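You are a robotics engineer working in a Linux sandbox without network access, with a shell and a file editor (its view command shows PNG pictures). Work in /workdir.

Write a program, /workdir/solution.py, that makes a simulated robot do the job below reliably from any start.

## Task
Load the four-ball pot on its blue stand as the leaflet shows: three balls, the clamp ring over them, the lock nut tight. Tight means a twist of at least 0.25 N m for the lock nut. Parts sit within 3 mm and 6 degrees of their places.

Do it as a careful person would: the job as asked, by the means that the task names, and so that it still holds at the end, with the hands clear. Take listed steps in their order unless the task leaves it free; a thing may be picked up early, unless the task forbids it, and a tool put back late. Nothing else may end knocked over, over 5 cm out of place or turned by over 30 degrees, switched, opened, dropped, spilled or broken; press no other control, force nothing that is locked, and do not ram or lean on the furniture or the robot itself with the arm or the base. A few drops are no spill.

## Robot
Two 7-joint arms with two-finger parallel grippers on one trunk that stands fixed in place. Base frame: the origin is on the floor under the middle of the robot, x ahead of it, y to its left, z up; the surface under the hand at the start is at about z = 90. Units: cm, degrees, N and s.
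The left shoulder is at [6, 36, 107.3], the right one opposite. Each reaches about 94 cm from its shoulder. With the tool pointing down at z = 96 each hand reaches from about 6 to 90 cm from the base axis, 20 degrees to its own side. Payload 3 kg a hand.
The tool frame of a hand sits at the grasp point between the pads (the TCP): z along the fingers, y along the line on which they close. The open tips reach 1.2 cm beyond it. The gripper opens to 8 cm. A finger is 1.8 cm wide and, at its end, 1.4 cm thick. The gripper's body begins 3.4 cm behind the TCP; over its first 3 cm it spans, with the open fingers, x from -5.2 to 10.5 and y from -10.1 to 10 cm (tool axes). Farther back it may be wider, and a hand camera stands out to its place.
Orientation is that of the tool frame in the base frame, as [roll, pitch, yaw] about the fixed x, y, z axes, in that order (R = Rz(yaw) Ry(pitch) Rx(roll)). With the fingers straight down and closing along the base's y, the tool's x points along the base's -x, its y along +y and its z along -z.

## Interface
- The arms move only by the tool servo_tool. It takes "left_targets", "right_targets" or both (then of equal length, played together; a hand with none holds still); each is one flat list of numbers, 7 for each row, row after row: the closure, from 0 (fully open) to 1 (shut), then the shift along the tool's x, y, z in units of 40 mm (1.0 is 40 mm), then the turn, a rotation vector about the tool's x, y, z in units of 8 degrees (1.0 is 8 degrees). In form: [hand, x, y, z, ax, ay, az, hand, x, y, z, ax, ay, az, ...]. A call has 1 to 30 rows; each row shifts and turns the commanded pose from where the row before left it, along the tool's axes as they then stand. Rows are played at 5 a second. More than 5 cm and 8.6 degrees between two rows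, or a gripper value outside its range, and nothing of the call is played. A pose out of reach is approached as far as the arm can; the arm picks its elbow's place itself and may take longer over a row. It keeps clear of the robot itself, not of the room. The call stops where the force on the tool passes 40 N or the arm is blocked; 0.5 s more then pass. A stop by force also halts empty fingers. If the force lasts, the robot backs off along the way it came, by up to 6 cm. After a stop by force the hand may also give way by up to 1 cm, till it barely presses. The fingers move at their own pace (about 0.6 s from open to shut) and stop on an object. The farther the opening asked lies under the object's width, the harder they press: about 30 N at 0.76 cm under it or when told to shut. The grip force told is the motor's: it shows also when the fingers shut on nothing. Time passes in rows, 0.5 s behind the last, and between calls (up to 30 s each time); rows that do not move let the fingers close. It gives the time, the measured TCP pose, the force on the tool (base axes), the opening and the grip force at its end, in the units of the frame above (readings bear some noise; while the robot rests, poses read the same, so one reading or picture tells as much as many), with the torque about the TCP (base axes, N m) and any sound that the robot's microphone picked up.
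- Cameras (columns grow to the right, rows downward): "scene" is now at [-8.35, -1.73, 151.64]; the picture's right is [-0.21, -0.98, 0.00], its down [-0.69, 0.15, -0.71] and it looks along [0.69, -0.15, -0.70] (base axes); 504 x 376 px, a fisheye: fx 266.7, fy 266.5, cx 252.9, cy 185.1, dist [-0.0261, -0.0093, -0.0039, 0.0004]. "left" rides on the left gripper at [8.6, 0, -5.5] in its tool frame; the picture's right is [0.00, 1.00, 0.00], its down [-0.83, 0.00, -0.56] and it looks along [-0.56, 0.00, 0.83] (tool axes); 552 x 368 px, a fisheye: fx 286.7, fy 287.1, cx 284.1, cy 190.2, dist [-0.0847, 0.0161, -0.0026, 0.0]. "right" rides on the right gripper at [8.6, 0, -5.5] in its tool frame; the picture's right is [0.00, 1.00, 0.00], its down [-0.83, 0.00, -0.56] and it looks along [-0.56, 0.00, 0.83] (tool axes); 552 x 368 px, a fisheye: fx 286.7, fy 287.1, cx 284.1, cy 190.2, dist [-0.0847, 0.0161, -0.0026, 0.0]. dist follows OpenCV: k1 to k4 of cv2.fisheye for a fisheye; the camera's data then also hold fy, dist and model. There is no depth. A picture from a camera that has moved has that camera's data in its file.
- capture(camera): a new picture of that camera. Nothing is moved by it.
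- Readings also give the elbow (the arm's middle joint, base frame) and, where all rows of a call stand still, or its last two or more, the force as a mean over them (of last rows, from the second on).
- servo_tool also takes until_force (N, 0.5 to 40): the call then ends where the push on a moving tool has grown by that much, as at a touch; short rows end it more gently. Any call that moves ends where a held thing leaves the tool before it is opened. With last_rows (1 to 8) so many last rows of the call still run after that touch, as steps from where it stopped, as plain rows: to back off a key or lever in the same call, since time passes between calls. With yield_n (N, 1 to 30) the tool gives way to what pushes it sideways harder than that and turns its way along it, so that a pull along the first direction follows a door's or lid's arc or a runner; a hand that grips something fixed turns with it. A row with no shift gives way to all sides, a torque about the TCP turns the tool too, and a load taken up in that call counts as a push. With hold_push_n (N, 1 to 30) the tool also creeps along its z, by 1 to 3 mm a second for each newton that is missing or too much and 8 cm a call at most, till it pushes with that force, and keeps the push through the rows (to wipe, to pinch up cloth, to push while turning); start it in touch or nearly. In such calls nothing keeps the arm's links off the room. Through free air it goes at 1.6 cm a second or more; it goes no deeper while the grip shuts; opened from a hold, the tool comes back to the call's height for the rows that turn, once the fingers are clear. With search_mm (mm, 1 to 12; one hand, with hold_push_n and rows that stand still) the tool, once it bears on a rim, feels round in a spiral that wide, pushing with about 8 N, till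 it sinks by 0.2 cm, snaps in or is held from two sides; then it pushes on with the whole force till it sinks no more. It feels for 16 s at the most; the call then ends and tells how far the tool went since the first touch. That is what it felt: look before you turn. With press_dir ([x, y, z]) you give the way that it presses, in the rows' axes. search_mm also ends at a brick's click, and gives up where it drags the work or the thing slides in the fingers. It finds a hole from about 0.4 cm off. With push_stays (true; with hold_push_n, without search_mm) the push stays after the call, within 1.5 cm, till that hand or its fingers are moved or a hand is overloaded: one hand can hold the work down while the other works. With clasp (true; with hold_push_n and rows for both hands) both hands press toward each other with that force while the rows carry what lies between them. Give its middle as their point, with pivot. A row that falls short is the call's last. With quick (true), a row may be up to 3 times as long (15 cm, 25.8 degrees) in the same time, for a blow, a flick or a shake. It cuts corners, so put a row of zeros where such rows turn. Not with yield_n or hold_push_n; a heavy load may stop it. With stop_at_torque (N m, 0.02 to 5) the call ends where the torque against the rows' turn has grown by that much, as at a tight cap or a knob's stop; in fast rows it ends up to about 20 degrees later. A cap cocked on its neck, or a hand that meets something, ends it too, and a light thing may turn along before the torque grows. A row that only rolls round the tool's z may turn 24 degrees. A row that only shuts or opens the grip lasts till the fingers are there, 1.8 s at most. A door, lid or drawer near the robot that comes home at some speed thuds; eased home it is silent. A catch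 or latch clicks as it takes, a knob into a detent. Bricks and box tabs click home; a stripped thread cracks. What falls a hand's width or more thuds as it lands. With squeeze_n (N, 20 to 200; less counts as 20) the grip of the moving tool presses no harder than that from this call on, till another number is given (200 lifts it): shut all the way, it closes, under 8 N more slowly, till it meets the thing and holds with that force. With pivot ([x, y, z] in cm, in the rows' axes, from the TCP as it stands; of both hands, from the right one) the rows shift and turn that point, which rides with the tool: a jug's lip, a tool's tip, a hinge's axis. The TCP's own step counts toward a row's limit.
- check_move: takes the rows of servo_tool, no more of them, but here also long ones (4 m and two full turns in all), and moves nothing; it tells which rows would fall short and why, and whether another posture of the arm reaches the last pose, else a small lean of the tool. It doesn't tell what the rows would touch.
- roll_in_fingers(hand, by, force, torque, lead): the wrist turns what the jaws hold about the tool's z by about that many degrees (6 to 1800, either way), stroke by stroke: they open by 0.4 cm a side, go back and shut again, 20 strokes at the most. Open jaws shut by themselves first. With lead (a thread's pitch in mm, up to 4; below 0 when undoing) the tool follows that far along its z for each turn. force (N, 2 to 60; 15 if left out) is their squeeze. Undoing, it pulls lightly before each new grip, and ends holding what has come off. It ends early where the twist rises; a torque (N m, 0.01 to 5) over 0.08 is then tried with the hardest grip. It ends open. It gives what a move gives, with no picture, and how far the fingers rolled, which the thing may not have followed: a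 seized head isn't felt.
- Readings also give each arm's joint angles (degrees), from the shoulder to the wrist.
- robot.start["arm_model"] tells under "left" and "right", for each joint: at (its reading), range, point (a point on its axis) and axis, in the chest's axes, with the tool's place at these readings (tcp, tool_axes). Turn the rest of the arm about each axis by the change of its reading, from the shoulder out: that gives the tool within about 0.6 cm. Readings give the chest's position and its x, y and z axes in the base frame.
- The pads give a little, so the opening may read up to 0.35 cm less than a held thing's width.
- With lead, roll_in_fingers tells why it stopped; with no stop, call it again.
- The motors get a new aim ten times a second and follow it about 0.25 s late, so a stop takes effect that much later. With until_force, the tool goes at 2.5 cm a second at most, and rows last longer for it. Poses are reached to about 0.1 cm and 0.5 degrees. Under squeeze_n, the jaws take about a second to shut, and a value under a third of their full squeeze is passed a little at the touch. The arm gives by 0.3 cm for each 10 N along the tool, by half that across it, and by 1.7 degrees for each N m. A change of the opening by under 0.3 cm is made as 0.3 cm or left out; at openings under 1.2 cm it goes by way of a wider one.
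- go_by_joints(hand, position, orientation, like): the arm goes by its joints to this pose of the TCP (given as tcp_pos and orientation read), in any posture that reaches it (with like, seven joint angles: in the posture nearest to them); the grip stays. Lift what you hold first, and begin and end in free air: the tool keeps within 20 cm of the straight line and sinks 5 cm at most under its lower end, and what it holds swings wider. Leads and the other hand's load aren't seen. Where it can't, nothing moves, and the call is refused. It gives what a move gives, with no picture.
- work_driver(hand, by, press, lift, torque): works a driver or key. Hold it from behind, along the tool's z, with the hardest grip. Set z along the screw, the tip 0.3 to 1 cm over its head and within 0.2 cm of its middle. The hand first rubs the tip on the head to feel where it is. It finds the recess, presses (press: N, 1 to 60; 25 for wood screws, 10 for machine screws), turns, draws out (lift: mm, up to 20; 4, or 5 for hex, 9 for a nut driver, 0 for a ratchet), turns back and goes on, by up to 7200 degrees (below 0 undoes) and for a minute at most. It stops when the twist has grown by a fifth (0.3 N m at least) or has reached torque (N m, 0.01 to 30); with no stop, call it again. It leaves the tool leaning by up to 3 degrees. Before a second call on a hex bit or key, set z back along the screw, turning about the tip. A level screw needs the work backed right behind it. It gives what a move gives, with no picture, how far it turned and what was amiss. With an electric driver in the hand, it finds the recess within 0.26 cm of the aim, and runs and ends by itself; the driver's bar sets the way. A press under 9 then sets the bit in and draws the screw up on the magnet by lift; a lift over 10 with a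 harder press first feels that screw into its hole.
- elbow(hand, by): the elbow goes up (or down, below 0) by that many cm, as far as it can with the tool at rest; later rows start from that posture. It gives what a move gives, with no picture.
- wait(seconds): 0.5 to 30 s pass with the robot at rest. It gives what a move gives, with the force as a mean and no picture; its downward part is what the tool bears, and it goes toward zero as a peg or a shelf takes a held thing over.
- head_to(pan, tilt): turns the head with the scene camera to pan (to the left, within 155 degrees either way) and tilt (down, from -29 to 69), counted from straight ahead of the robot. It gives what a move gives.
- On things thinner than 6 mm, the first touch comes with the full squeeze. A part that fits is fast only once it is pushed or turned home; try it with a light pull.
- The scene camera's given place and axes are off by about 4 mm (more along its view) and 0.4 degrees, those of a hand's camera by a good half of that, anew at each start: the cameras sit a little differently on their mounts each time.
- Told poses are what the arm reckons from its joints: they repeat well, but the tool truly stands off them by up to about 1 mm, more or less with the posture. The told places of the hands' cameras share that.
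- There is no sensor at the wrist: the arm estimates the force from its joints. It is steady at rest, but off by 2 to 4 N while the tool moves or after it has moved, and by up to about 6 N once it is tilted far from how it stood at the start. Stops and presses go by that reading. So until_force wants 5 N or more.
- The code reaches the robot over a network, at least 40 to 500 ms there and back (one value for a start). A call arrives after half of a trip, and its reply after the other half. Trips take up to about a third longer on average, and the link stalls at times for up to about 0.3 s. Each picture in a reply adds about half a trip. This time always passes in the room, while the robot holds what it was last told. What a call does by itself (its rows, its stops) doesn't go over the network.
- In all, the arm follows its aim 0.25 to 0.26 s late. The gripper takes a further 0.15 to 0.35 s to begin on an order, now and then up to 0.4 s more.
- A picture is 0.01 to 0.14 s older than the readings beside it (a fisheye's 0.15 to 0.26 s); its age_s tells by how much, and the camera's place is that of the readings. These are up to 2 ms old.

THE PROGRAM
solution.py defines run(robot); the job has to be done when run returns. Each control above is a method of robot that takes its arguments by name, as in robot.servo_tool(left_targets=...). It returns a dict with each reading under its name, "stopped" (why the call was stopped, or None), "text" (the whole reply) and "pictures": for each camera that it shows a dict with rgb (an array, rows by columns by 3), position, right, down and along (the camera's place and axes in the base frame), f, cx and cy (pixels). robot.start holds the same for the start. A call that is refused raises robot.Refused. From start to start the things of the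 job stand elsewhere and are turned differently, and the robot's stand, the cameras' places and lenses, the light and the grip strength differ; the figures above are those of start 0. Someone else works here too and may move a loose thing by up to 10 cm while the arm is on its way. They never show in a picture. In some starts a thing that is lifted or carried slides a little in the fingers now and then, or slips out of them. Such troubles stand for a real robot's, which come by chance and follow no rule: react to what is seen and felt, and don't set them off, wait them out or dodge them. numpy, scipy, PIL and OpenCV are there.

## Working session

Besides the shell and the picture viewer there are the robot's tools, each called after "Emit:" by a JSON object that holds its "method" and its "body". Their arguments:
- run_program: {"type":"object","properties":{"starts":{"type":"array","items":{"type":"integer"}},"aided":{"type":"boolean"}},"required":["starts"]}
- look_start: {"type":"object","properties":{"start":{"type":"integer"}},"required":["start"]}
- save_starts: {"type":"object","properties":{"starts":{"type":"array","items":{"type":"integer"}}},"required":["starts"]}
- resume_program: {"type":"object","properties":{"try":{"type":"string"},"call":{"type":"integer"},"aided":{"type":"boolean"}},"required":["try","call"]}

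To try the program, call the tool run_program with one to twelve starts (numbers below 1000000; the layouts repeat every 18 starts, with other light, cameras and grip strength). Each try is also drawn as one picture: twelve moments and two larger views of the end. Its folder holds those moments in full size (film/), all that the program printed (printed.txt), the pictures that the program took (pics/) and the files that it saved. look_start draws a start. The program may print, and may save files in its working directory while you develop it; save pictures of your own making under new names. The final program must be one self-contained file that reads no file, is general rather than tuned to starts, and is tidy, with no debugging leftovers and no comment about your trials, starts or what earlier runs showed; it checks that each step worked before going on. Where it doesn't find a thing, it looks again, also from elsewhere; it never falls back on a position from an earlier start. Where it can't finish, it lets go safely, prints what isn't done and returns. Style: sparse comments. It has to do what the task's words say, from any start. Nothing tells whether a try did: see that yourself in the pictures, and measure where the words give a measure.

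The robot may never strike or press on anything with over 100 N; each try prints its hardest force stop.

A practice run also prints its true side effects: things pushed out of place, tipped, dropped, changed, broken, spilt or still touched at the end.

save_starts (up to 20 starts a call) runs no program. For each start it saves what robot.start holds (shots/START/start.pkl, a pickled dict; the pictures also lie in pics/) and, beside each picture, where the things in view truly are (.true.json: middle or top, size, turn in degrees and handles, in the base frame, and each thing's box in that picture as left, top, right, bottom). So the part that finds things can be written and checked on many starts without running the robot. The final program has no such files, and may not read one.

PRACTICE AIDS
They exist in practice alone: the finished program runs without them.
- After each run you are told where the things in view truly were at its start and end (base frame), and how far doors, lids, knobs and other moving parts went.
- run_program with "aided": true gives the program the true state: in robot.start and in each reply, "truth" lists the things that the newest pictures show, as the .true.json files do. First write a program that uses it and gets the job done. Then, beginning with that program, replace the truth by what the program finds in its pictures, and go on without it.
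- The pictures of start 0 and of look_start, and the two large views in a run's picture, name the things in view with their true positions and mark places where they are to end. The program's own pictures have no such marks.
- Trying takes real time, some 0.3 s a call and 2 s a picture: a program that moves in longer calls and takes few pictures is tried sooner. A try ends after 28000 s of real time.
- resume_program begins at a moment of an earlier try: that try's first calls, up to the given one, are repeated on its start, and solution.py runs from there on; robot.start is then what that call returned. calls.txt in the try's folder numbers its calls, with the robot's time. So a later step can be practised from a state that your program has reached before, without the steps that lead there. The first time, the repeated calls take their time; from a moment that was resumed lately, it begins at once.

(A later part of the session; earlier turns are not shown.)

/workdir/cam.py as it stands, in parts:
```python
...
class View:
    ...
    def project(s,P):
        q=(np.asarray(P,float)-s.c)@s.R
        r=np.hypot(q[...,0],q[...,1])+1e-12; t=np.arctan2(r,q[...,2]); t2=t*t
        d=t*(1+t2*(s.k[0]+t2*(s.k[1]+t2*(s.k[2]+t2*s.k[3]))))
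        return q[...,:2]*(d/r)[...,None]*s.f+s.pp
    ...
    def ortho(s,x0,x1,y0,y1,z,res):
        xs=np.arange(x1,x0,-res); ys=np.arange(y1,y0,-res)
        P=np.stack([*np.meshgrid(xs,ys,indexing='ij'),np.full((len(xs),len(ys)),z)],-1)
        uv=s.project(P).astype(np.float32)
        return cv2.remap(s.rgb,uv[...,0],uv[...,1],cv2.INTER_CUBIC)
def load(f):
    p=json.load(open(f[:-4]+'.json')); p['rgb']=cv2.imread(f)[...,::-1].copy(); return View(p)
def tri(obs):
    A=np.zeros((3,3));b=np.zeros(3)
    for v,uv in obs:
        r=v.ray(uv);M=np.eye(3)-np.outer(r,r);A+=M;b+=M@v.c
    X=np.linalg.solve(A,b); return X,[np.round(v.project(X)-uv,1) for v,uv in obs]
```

Emit:
{"method": "run_program", "body": {"starts": [0]}}

```text
start 0: the program ran to its end; ended at 127 s after 94 calls; force stops 0; side effects: none; picture: runs/004_start0/film.png
truly, at the start (base frame, cm): ball pot middle [54.4, -27.5, 91.8], turned -13.0 degrees; test ball middle [77.6, 9.0, 90.6], turned 80.0 degrees; test ball middle [73.1, 0.7, 90.6], turned 94.0 degrees; test ball middle [50.0, -17.4, 90.6], turned -1.0 degrees; clamp ring middle [65.9, 12.8, 91.0], turned 10.0 degrees; lock nut middle [50.7, -8.0, 91.0], turned 78.0 degrees; filter funnel middle [66.8, -49.5, 93.7], turned -90.0 degrees; ball rest middle [59.0, 13.0, 91.0], turned -90.0 degrees; yellow membrane cassette middle [57.6, -51.5, 90.5], turned -90.0 degrees; filter funnel middle [66.4, -57.0, 93.7], turned -90.0 degrees; blue membrane cassette middle [57.0, -58.0, 90.5], turned -90.0 degrees; filter funnel middle [66.0, -64.5, 93.7], turned -90.0 degrees; red membrane cassette middle [58.2, -64.5, 90.5], turned -90.0 degrees
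truly, at the end (base frame, cm): ball pot middle [54.4, -27.5, 91.8], turned -13.0 degrees; test ball middle [77.6, 9.0, 90.6], turned 80.0 degrees; test ball middle [73.1, 0.7, 90.6], turned 94.0 degrees; test ball middle [50.0, -17.4, 90.6], turned -1.0 degrees; clamp ring middle [65.9, 12.8, 91.0], turned 10.0 degrees; lock nut middle [50.7, -8.0, 91.0], turned 78.0 degrees; ball rest middle [59.0, 13.0, 91.0], turned -90.0 degrees; yellow membrane cassette middle [57.6, -51.5, 90.5], turned -90.0 degrees; filter funnel middle [66.8, -49.5, 93.7], turned -90.0 degrees; blue membrane cassette middle [57.0, -58.0, 90.5], turned -90.0 degrees; filter funnel middle [66.4, -57.0, 93.7], turned -90.0 degrees; four-ball pot leaflet middle [95.0, -8.4, 103.3], turned -103.0 degrees; red membrane cassette middle [58.2, -64.5, 90.5], turned -90.0 degrees; filter funnel middle [66.0, -64.5, 93.7], turned -90.0 degrees
91] -> [66.04 12.67 97.91] [179.9, -0.4, -179.9] F [ 0.9 -1.5  0.1] q [14.2, 22.1, 7.8, 102.4, -3.5, 56.2, 23.5] w 7.99 []
left go [63.7  12.8  97.55] -> [63.71 12.77 97.55] [-180.0, 20.4, 179.9] F [ 2.3 -0.4  0. ] q [18.9, 12.4, 3.3, 123.6, -18.9, 26.1, 37.6] w 7.99 []
left go [65.99 12.65 97.91] -> [65.98 12.62 97.94] [180.0, -0.1, 120.0] F [ 0.2 -0.3  0.5] q [7.1, 22.4, 15.8, 102.9, -7.3, 55.8, -34.1] w 7.99 []
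left go [65.84 12.64 97.91] -> [65.88 12.73 97.86] [-179.6, 0.0, 70.2] F [0.4 0.3 1.1] q [0.8, 23.2, 22.9, 102.8, -10.6, 56.4, -81.9] w 7.99 []
left go [ 67.2   10.55 100.15] -> [ 67.08  10.54 100.3 ] [179.5, -24.7, 120.3] F [ 0.2 -0.4 -0.2] q [19.4, 38.6, 11.0, 70.9, -19.5, 92.7, -27.6] w 7.99 []
left go [66.02 12.92 97.91] -> [66.08 12.92 97.84] [179.9, -0.4, -134.9] F [ 0.1 -1.1  0.9] q [21.9, 21.8, -1.1, 102.9, 1.0, 55.6, 65.4] w 7.99 []
left go [65.9  12.97 97.91] -> [65.86 12.91 97.82] [179.9, 0.0, -90.2] F [ 0.9 -1.   0.2] q [27.6, 21.5, -7.2, 103.6, 3.3, 55.3, 108.8] w 7.99 []
left go [ 67.74  14.64 100.15] -> [ 67.71  14.64 100.23] [179.9, -24.8, -135.0] F [-0.3 -0.9  1.3] q [10.6, 30.0, 3.2, 85.8, 19.8, 78.5, 52.1] w 7.99 []
left go [ 61.6   13.   100.15] -> [ 61.63  12.99 100.14] [-179.9, -24.7, 179.9] F [-0.7 -0.1  0.2] q [13.0, 27.8, 8.3, 87.9, 4.9, 87.7, 19.9] w 7.99 []
left go [59.17 13.   97.91] -> [59.23 13.03 97.8 ] [179.9, -0.3, -179.7] F [-0.1  0.3  0.5] q [15.9, 11.6, 7.7, 118.0, -2.0, 50.8, 25.0] w 7.99 []
left go [56.8  13.   97.55] -> [56.82 12.95 97.66] [-179.5, 20.2, -179.7] F [ 1.4  0.1 -0.1] q [18.7, 2.9, 5.7, 136.2, -20.6, 23.5, 42.3] w 7.99 []
left go [59.09 12.85 97.91] -> [59.05 12.82 97.91] [179.9, -0.3, 119.5] F [0.5 1.3 0.6] q [12.8, 11.5, 11.2, 118.1, -3.2, 50.8, -34.6] w 7.99 []
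left go [58.94 12.84 97.91] -> [58.93 12.89 97.89] [179.9, 0.1, 70.0] F [ 1.4  0.3 -0.9] q [8.2, 11.4, 15.8, 118.7, -3.9, 50.3, -83.8] w 7.99 []
left go [ 60.3   10.75 100.15] -> [ 60.27  10.8  100.25] [180.0, -25.0, 120.3] F [ 0.4 -0.7  0.7] q [21.4, 25.9, 9.2, 91.0, -15.9, 85.9, -24.9] w 7.99 []
left go [59.12 13.12 97.91] -> [59.16 13.1  97.83] [179.8, -0.3, -134.6] F [0.9 0.  0.5] q [24.3, 11.4, -1.1, 118.2, 0.6, 50.7, 68.3] w 7.99 []
left go [59.   13.17 97.91] -> [59.01 13.19 97.9 ] [-179.9, 0.1, -90.4] F [ 1.2 -0.2  0.4] q [27.9, 10.9, -4.7, 118.9, 1.0, 50.2, 112.2] w 7.99 []
left go [ 60.84  14.84 100.15] -> [ 60.79  14.81 100.2 ] [-179.7, -25.0, -135.1] F [-0.3  0.2  1.5] q [14.4, 17.7, 0.4, 104.7, 22.5, 72.0, 49.9] w 7.99 []
```

```bash
cd /workdir; ls runs/004_start0/pics/*.png | wc -l; python3 - <<'EOF'
from cam import *
import glob
fs=sorted(glob.glob('runs/004_start0/pics/*_right.png'))[1:]
fl=sorted(glob.glob('runs/004_start0/pics/*_left.png'))[1:]
def crops(files,P,half,out,sc=3):
    ims=[]
    for f in files:
        v=load(f); u=v.project(P).round().astype(int)
        im=cv2.copyMakeBorder(v.rgb,200,200,200,200,0)[u[1]+200-half[1]:u[1]+200+half[1],u[0]+200-half[0]:u[0]+200+half[0]]
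        im=cv2.resize(im,None,fx=sc,fy=sc,interpolation=cv2.INTER_CUBIC); cv2.putText(im,f[-13:],(3,15),0,.5,(255,0,0)); ims.append(im)
    cv2.imwrite(out,np.vstack([np.hstack(ims[i:i+3]) for i in range(0,len(ims),3)])[...,::-1])
crops(fs[18:27],[49.7,-26.4,92],(80,80),'v/a.png',3.5)
crops(fs[0:9],[64,-7,91],(150,120),'v/b.png',2)
EOF
```

```text
48
```

View /workdir/v/a.png

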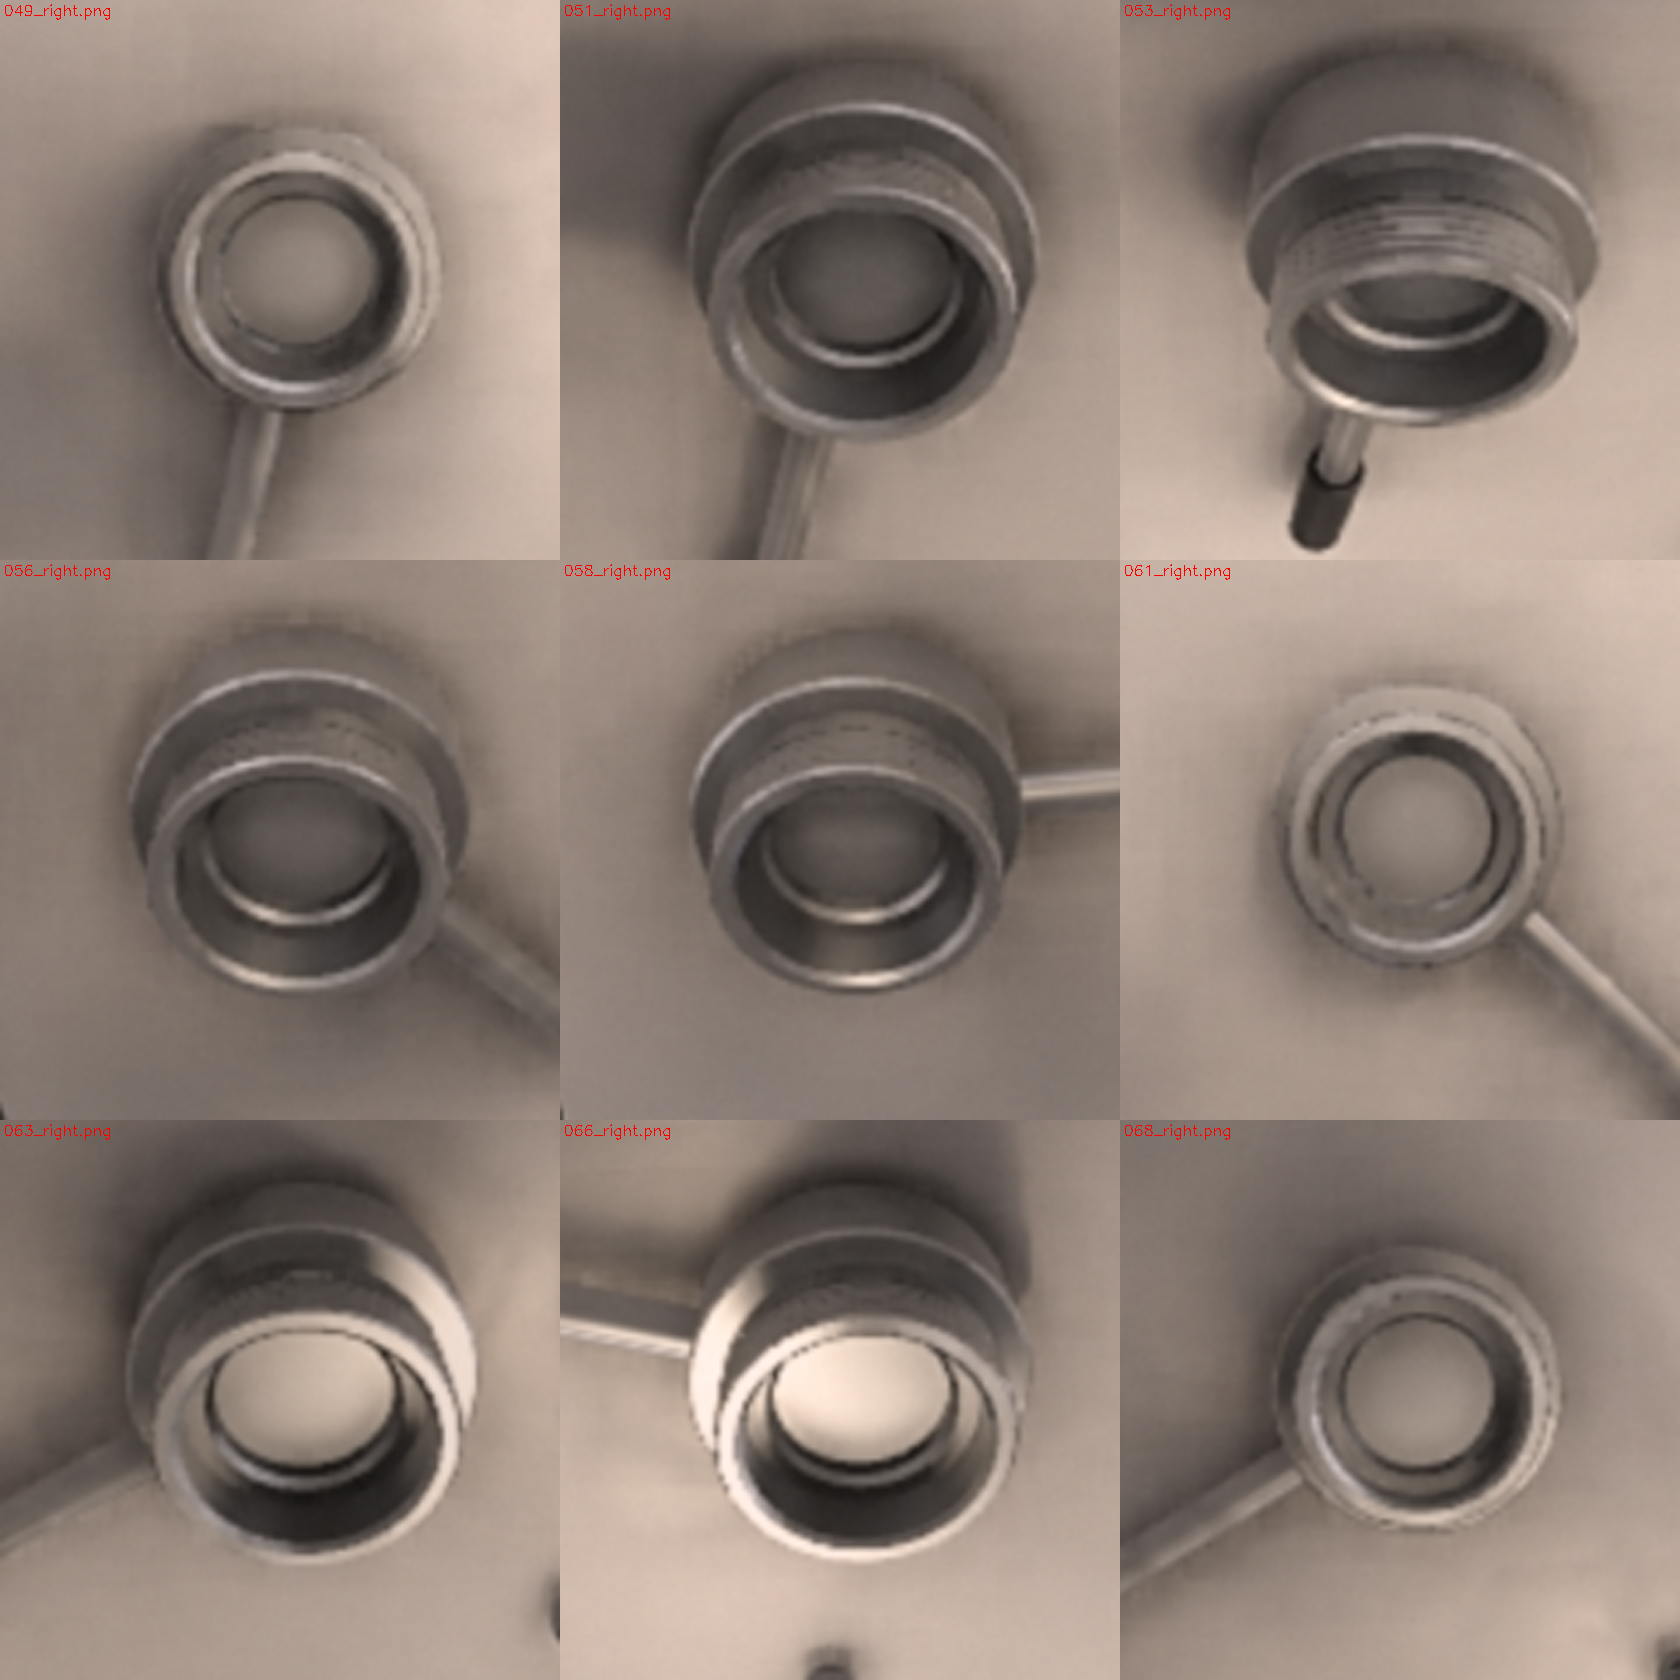

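View /workdir/v/b.png

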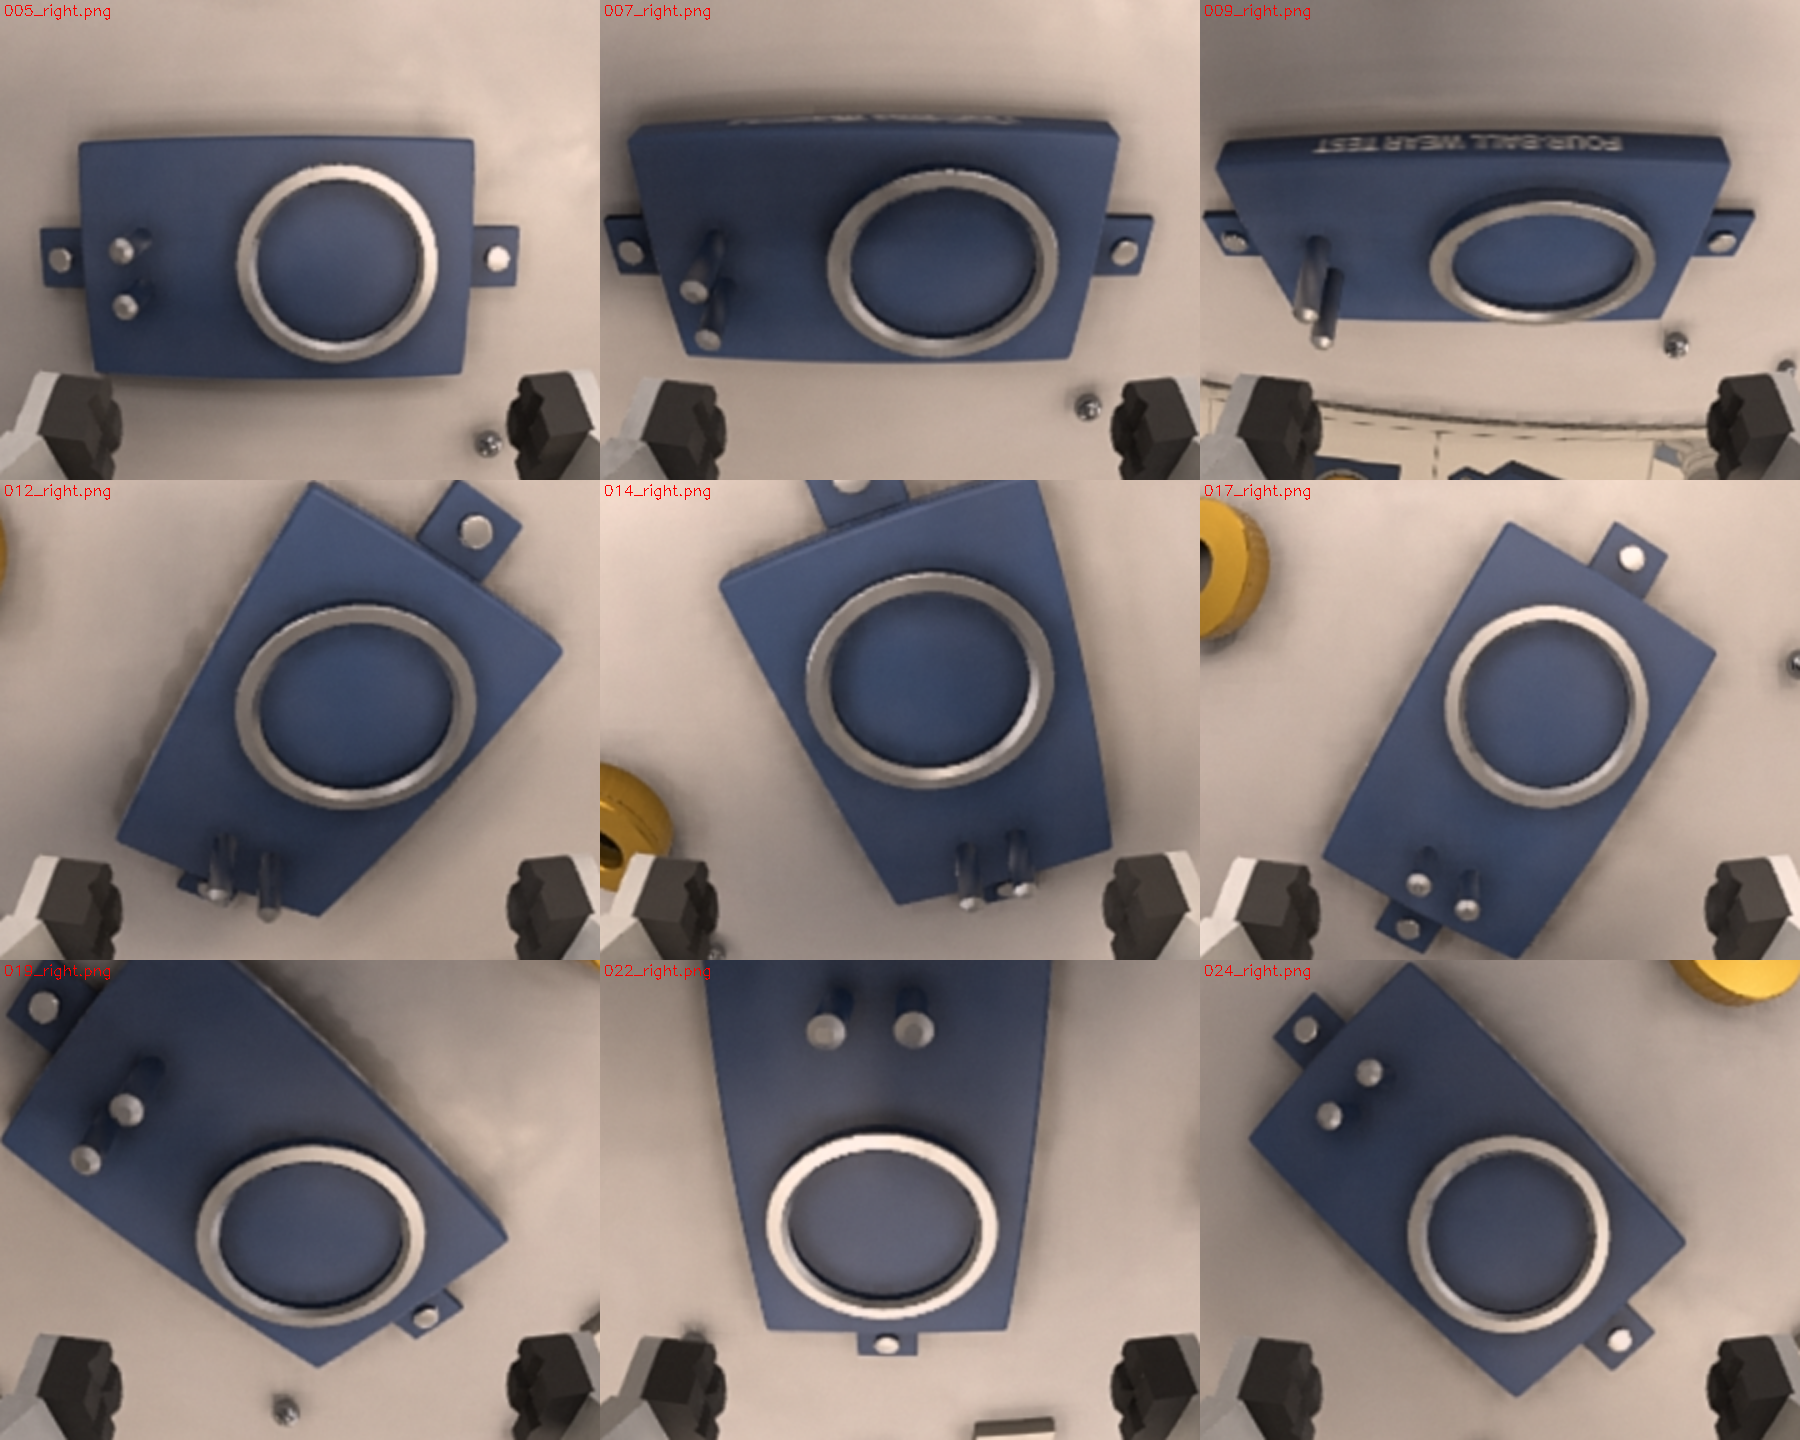

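```bash
cd /workdir; cat > ba0.py <<'EOF'
from cam import *
import glob,copy
from scipy.optimize import least_squares
from scipy.ndimage import map_coordinates
from scipy.spatial.transform import Rotation as Rot
fs=sorted(glob.glob('runs/004_start0/pics/*_right.png'))[1:]
V=[load(f) for f in fs]
def corr(v,d):
    w=copy.copy(v); w.c=v.c+v.R@d[:3]; w.R=v.R@Rot.from_rotvec(d[3:6]/57.3).as_matrix(); return w
def px(k,u,w):
    v=V[k]; c=v.project([64,-7,91]).round()
    return v,np.array([(u-(k%3)*600+.5)/2-.5-150+c[0],(w-(k//3)*480+.5)/2-.5-120+c[1]])
if __name__=='__main__':
    print('pinA',tri([px(0,121,249),px(1,693,290),px(2,1305,314),px(5,1418,883),px(6,126,1110),px(7,913,1029),px(8,1369,1072)]))
    print('pinB',tri([px(0,125,307),px(1,708,338),px(2,1323,340),px(5,1467,909),px(6,86,1160),px(7,826,1031),px(8,1328,1116)]))
    print('screw+',tri([px(0,497,257),px(1,1124,251),px(3,475,530),px(5,1631,557),px(6,425,1316),px(7,886,1344),px(8,1619,1339)]))
    print('screw-',tri([px(0,60,259),px(1,631,251),px(5,1407,928),px(6,43,1007),px(8,1305,1028)]))
    print('c++',tri([px(0,462,373),px(1,1070,358),px(3,562,651),px(5,1716,654),px(6,318,1367),px(7,766,1330),px(8,1516,1396)]))
    print('c+-',tri([px(0,96,373),px(1,688,355),px(3,318,916),px(5,1517,958),px(6,1,1140),px(8,1249,1139)]))
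    print('c-+',tri([px(0,474,141),px(1,1118,137),px(4,719,588),px(5,1508,521),px(6,508,1238),px(7,1006,1329),px(8,1686,1243)]))
    print('c--',tri([px(0,79,144),px(1,628,140),px(3,117,838),px(4,898,904),px(5,1322,857),px(8,1409,962)]))
EOF
python3 ba0.py
```

```text
pinA (array([ 63.8896379 , -12.80369995,  93.50377946]), [array([-1.1,  0.8]), array([-1.3, -1.3]), array([-3.1, -2.3]), array([-3.8, -1.4]), array([-0.8,  0.8]), array([-4.7,  5.5]), array([-0.2,  3.6])])
pinB (array([ 65.77446549, -12.80273601,  93.4411595 ]), [array([-0.9,  0.1]), array([-1.4, -1.2]), array([-3.1, -1.8]), array([-3.6, -1.9]), array([-1.1,  0.6]), array([-5.5,  5.3]), array([0.3, 3.8])])
screw+ (array([64.85763948,  0.40929706, 90.27189476]), [array([-1.1,  1.2]), array([-1. , -0.7]), array([-4.2, -3.5]), array([-3.5, -1.1]), array([-0.8,  0.8]), array([-2.2,  1.6]), array([-0.7,  3.1])])
screw- (array([ 64.87456153, -16.56215153,  90.23887264]), [array([-1. ,  0.5]), array([-1.4, -1.3]), array([-2.3, -1.1]), array([-0.7,  0.7]), array([-0.3,  3.9])])
c++ (array([69.29362102, -0.87891094, 90.82664852]), [array([-1.6,  0.8]), array([-1.6, -0.7]), array([-2.6, -2.8]), array([-3.1, -2.4]), array([-1.1,  0.9]), array([-1.5,  1.8]), array([-0.7,  3.4])])
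c+- (array([ 69.4113312 , -15.24458759,  90.70924953]), [array([-0.6,  0.3]), array([-1.1, -1. ]), array([-2.2, -1.6]), array([-1.8, -0.7]), array([-1.1,  2.2]), array([-1.1,  4.2])])
c-+ (array([60.43036532, -0.97352528, 90.86545714]), [array([-2.5,  0.2]), array([-2.1, -1.8]), array([-7. , -2.5]), array([-4.3, -0. ]), array([-2.1,  1.3]), array([-3.1,  1.8]), array([-1.6,  2.3])])
c-- (array([ 60.58522648, -15.29496846,  90.78306462]), [array([-1.2,  2.5]), array([-1.6,  0.6]), array([-2.7, -0.5]), array([-3.4, -1.4]), array([-1.3, -0.1]), array([-2.4,  4.4])])
```

```bash
cd /workdir; cat > ba1.py <<'EOF'
from ba0 import *
pts={'pinA':[(0,121,249),(1,693,290),(2,1305,314),(5,1418,883),(6,126,1110),(7,913,1029),(8,1369,1072)],
'pinB':[(0,125,307),(1,708,338),(2,1323,340),(5,1467,909),(6,86,1160),(7,826,1031),(8,1328,1116)],
'screw+':[(0,497,257),(1,1124,251),(3,475,530),(5,1631,557),(6,425,1316),(7,886,1344),(8,1619,1339)],
'screw-':[(0,60,259),(1,631,251),(5,1407,928),(6,43,1007),(8,1305,1028)],
'c++':[(0,462,373),(1,1070,358),(3,562,651),(5,1716,654),(6,318,1367),(7,766,1330),(8,1516,1396)],
'c+-':[(0,96,373),(1,688,355),(3,318,916),(5,1517,958),(6,1,1140),(8,1249,1139)],
'c-+':[(0,474,141),(1,1118,137),(4,719,588),(5,1508,521),(6,508,1238),(7,1006,1329),(8,1686,1243)],
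'c--':[(0,79,144),(1,628,140),(3,117,838),(4,898,904),(5,1322,857),(8,1409,962)]}
obs=[[px(*o) for o in l] for l in pts.values()]
X0=np.array([tri(o)[0] for o in obs])
for nf in (0,1):
  def res(p):
    r=[]
    for i,o in enumerate(obs):
        for v,uv in o:
            w=corr(v,p[:6]); w.f=w.f*(1+nf*p[6]/100)
            r.append(w.project(p[7+3*i:10+3*i])-uv)
    return np.concatenate(r+[p[:7]*.1])
  s=least_squares(res,np.r_[np.zeros(7),X0.ravel()],loss='soft_l1')
  print(s.x[:7].round(3),np.std(s.fun))
  for k,x in zip(pts,s.x[7:].reshape(-1,3)): print(k,x.round(2))
EOF
python3 ba1.py
```

```text
[-0.359  0.17  -0.415 -0.09   0.199  0.062 -0.   ] 0.43281851092387846
pinA [ 64.01 -13.08  93.85]
pinB [ 65.89 -13.07  93.81]
screw+ [64.96  0.27 90.58]
screw- [ 64.94 -16.8   90.68]
c++ [69.44 -1.04 91.14]
c+- [ 69.43 -15.5   91.12]
c-+ [60.49 -1.09 91.25]
c-- [ 60.51 -15.52  91.12]
[-0.361  0.182 -0.399 -0.052  0.198  0.003 -1.1  ] 0.4291293588709074
pinA [ 64.01 -13.13  93.89]
pinB [ 65.9  -13.12  93.86]
screw+ [64.96  0.36 90.58]
screw- [ 64.96 -16.91  90.69]
c++ [69.5  -0.96 91.15]
c+- [ 69.51 -15.6   91.13]
c-+ [60.45 -1.03 91.25]
c-- [ 60.48 -15.62  91.13]
```

```bash
cd /workdir; cat > ba2.py <<'EOF'
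from ba0 import *
from scipy.optimize import minimize
import matplotlib; matplotlib.use('Agg')
EOF
python3 -c "import matplotlib; print(matplotlib.__version__)"; python3 -c "import torch" ; python3 -c "import sklearn"; python3 -c "import numba"; pip list 2>/dev/null; which gcc g++
```

```text
Traceback (most recent call last):
  File "<string>", line 1, in <module>
    import matplotlib; print(matplotlib.__version__)
    ^^^^^^^^^^^^^^^^^
ModuleNotFoundError: No module named 'matplotlib'
Traceback (most recent call last):
  File "<string>", line 1, in <module>
    import torch
ModuleNotFoundError: No module named 'torch'
Traceback (most recent call last):
  File "<string>", line 1, in <module>
    import sklearn
ModuleNotFoundError: No module named 'sklearn'
Traceback (most recent call last):
  File "<string>", line 1, in <module>
    import numba
ModuleNotFoundError: No module named 'numba'
which: no gcc in (/usr/local/sbin:/usr/local/bin:/usr/sbin:/usr/bin:/sbin:/bin)
which: no g++ in (/usr/local/sbin:/usr/local/bin:/usr/sbin:/usr/bin:/sbin:/bin)
```

```bash
cd /workdir; cat > ba2.py <<'EOF'
from ba0 import *
from scipy.optimize import minimize
d=np.array([-0.359,0.17,-0.415,-0.09,0.199,0.062])
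A=np.linspace(0,2*np.pi,90,endpoint=False); U=np.c_[np.cos(A),np.sin(A),0*A]
def samp(img,uv):
    uv=uv.astype(np.float32); sh=uv.shape[:-1]
    return np.stack([map_coordinates(img[...,c],[uv[...,1],uv[...,0]],order=1) for c in range(img.shape[2])],-1)
def score(views,c,r,z):
    s=0
    for v in views:
        P=np.array([c[0],c[1],z])+r*U
        a=v.project(P); t=v.project(P+np.cross([0,0,1],U)*.01)-a; t/=np.linalg.norm(t,axis=1)[:,None]
        n=np.c_[t[:,1],-t[:,0]]
        g=samp(v.lg,a+.5*n)-samp(v.lg,a-.5*n)
        s+=np.mean(np.minimum(np.linalg.norm(g,axis=1),.35))
    return s/len(views)
def prep(vs,d):
    out=[]
    for v in vs:
        w=corr(v,d); w.lg=np.log(v.rgb.astype(np.float32)+10); out.append(w)
    return out
def rzmap(views,c,R,Z,name):
    rs=np.arange(R[0],R[1],.025); zs=np.arange(Z[0],Z[1],.05)
    M=np.array([[score(views,c,r,z) for r in rs] for z in zs])
    from scipy.ndimage import maximum_filter
    pk=np.argwhere((M==maximum_filter(M,5)))
    print(name,sorted([(round(float(M[i,j]),3),round(float(rs[j]),3),round(float(zs[i]),2)) for i,j in pk],reverse=True)[:12])
    im=cv2.resize((M[::-1]/M.max()*255).astype(np.uint8),None,fx=4,fy=8,interpolation=cv2.INTER_CUBIC)
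    return cv2.applyColorMap(im,cv2.COLORMAP_TURBO)
if __name__=='__main__':
    S=prep(V[:9],d);N=prep(V[9:18],d);P=prep(V[18:27],d)
    def opt(vs,x0):
        o=minimize(lambda p:-score(vs,p[:2],p[2],p[3]),x0,method='Nelder-Mead',options=dict(initial_simplex=np.r_[[x0],x0+np.eye(4)*.1])); print(o.x.round(3),o.fun); return o.x
    a=opt(S,np.array([65,-5.3,3.55,91.6])); b=opt(N,np.array([50.7,-8,2.6,92.1])); c=opt(P,np.array([49.7,-26.4,1.85,93.6]))
    ims=[rzmap(S,a,(.5,4),(89.6,94),'seat'),rzmap(N,b,(.5,4),(89.6,94),'nut'),rzmap(P,c,(.5,4),(89.6,94),'pot')]
    cv2.imwrite('v/a.png',np.hstack(ims))
EOF
time python3 ba2.py
```

```text
[65.207 -5.607  3.364 91.149] -0.18154802918434143
[50.595 -8.064  2.789 92.101] -0.27267348766326904
[ 49.618 -26.359   1.89   93.548] -0.27505531907081604
seat [(0.195, 3.3, 91.65), (0.188, 3.3, 91.4), (0.175, 3.4, 90.8), (0.17, 2.95, 91.0), (0.144, 2.7, 91.4), (0.137, 2.625, 91.85), (0.13, 3.95, 91.85), (0.129, 3.875, 89.9), (0.121, 2.525, 92.45), (0.12, 3.925, 90.55), (0.112, 2.35, 92.15), (0.105, 3.05, 92.9)]
nut [(0.291, 1.2, 92.15), (0.27, 2.8, 92.1), (0.127, 2.8, 90.15), (0.111, 3.1, 90.9), (0.108, 0.75, 92.35), (0.105, 0.8, 91.45), (0.105, 0.675, 91.25), (0.104, 0.85, 94.0), (0.104, 0.5, 92.6), (0.102, 0.575, 93.0), (0.101, 0.975, 94.0), (0.1, 0.55, 91.0)]
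pot [(0.272, 1.9, 93.55), (0.238, 1.4, 92.45), (0.219, 1.525, 92.65), (0.215, 1.4, 92.1), (0.208, 1.425, 92.75), (0.169, 2.25, 93.6), (0.162, 1.975, 92.0), (0.159, 2.725, 92.1), (0.154, 2.35, 91.4), (0.153, 2.2, 91.8), (0.152, 2.375, 91.15), (0.148, 2.325, 93.0)]
real	0m43.902s
user	0m43.943s
sys	0m0.112s
```

View /workdir/v/a.png

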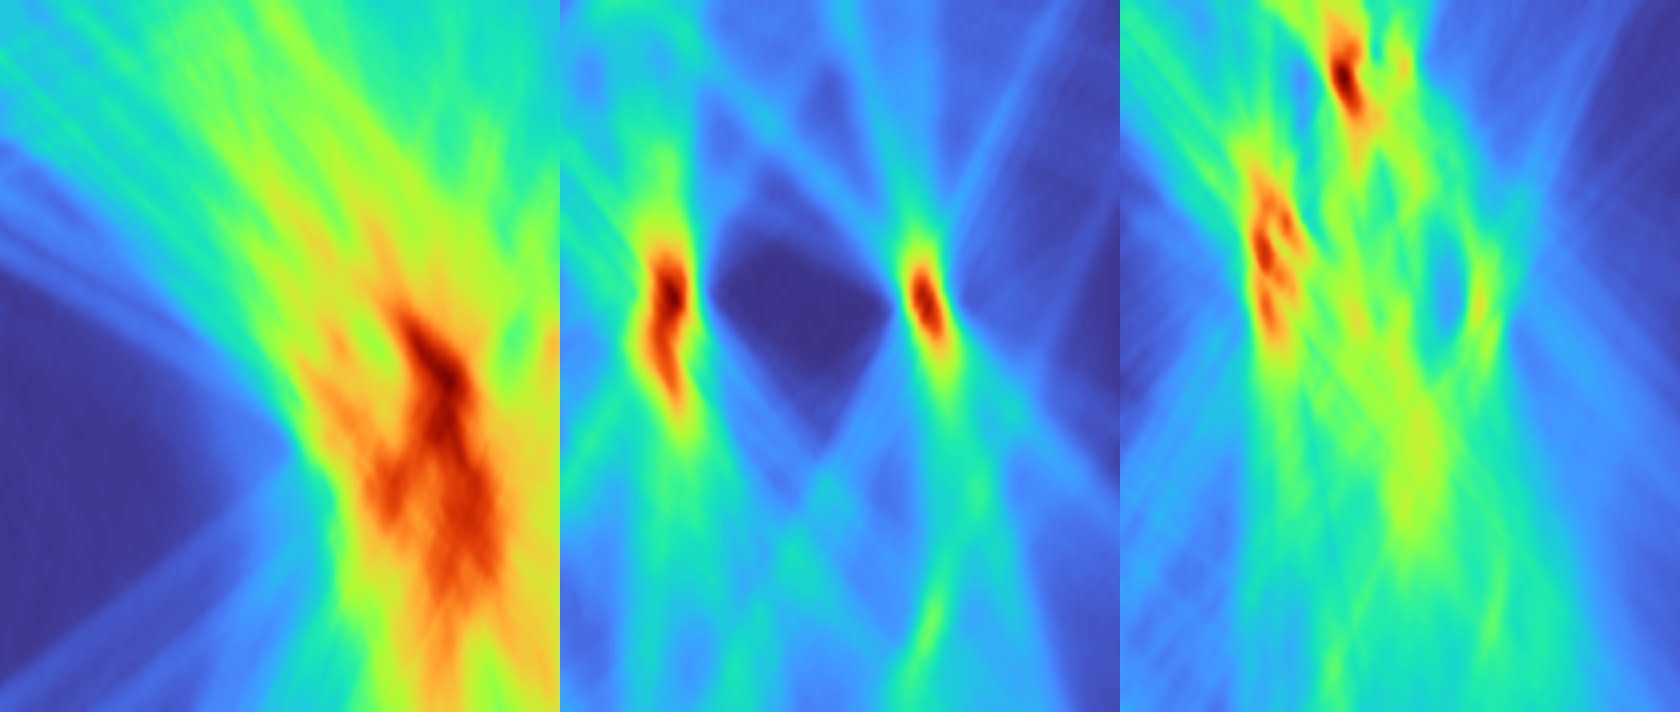

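```bash
cd /workdir; cat > ba3.py <<'EOF'
from ba2 import *
S=prep(V[:9],d)
im=S[0].ortho(57,73,-19,3,91.65,.02)
for x in range(57,74): cv2.line(im,(0,int((73-x)/.02)),(20,int((73-x)/.02)),(255,0,0)); cv2.putText(im,str(x),(22,int((73-x)/.02)+5),0,.5,(255,0,0))
for y in range(-19,4): cv2.line(im,(int((3-y)/.02),0),(int((3-y)/.02),20),(255,0,0)); cv2.putText(im,str(y),(int((3-y)/.02)-10,35),0,.5,(255,0,0))
cv2.imwrite('v/a.png',im[...,::-1])
best=max((score(S,(x,y),r,91.65),x,y,r) for x in np.arange(64.8,65.2,.1) for y in np.arange(-6.5,-4.5,.1) for r in (3.4,3.5,3.6,3.7))
print(best)
x0=np.array([best[1],best[2],best[3],91.65])
o=minimize(lambda p:-score(S,p[:2],p[2],p[3]),x0,method='Nelder-Mead',options=dict(initial_simplex=np.r_[[x0],x0+np.eye(4)*.1])); print(o.x)
rzmap(S,o.x,(2.5,4),(90.8,92.4),'seat')
fl=sorted(glob.glob('runs/004_start0/pics/*_left.png'))[1:]
VL=[load(f) for f in fl]
for v in VL: v.lg=np.log(v.rgb.astype(np.float32)+10)
def crops(vs,P,half,out,sc=3):
    ims=[]
    for v in vs:
        u=v.project(P).round().astype(int)
        im=cv2.copyMakeBorder(v.rgb,200,200,200,200,0)[u[1]+200-half[1]:u[1]+200+half[1],u[0]+200-half[0]:u[0]+200+half[0]]
        im=cv2.resize(im,None,fx=sc,fy=sc,interpolation=cv2.INTER_CUBIC); ims.append(im)
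    cv2.imwrite(out,np.vstack([np.hstack(ims[i:i+3]) for i in range(0,len(ims),3)])[...,::-1])
crops(VL[9:],[59,13,91],(150,120),'v/b.png',2)
EOF
time python3 ba3.py
```

```text
(np.float32(0.27432704), np.float64(64.99999999999999), np.float64(-6.000000000000002), 3.6)
[64.94128921 -5.99289502  3.54760987 91.82948977]
seat [(0.345, 3.55, 91.85), (0.303, 2.925, 91.55), (0.263, 3.05, 91.9), (0.194, 3.425, 91.0), (0.154, 3.0, 92.4), (0.141, 3.2, 92.25)]
real	0m3.890s
user	0m3.848s
sys	0m0.204s
```

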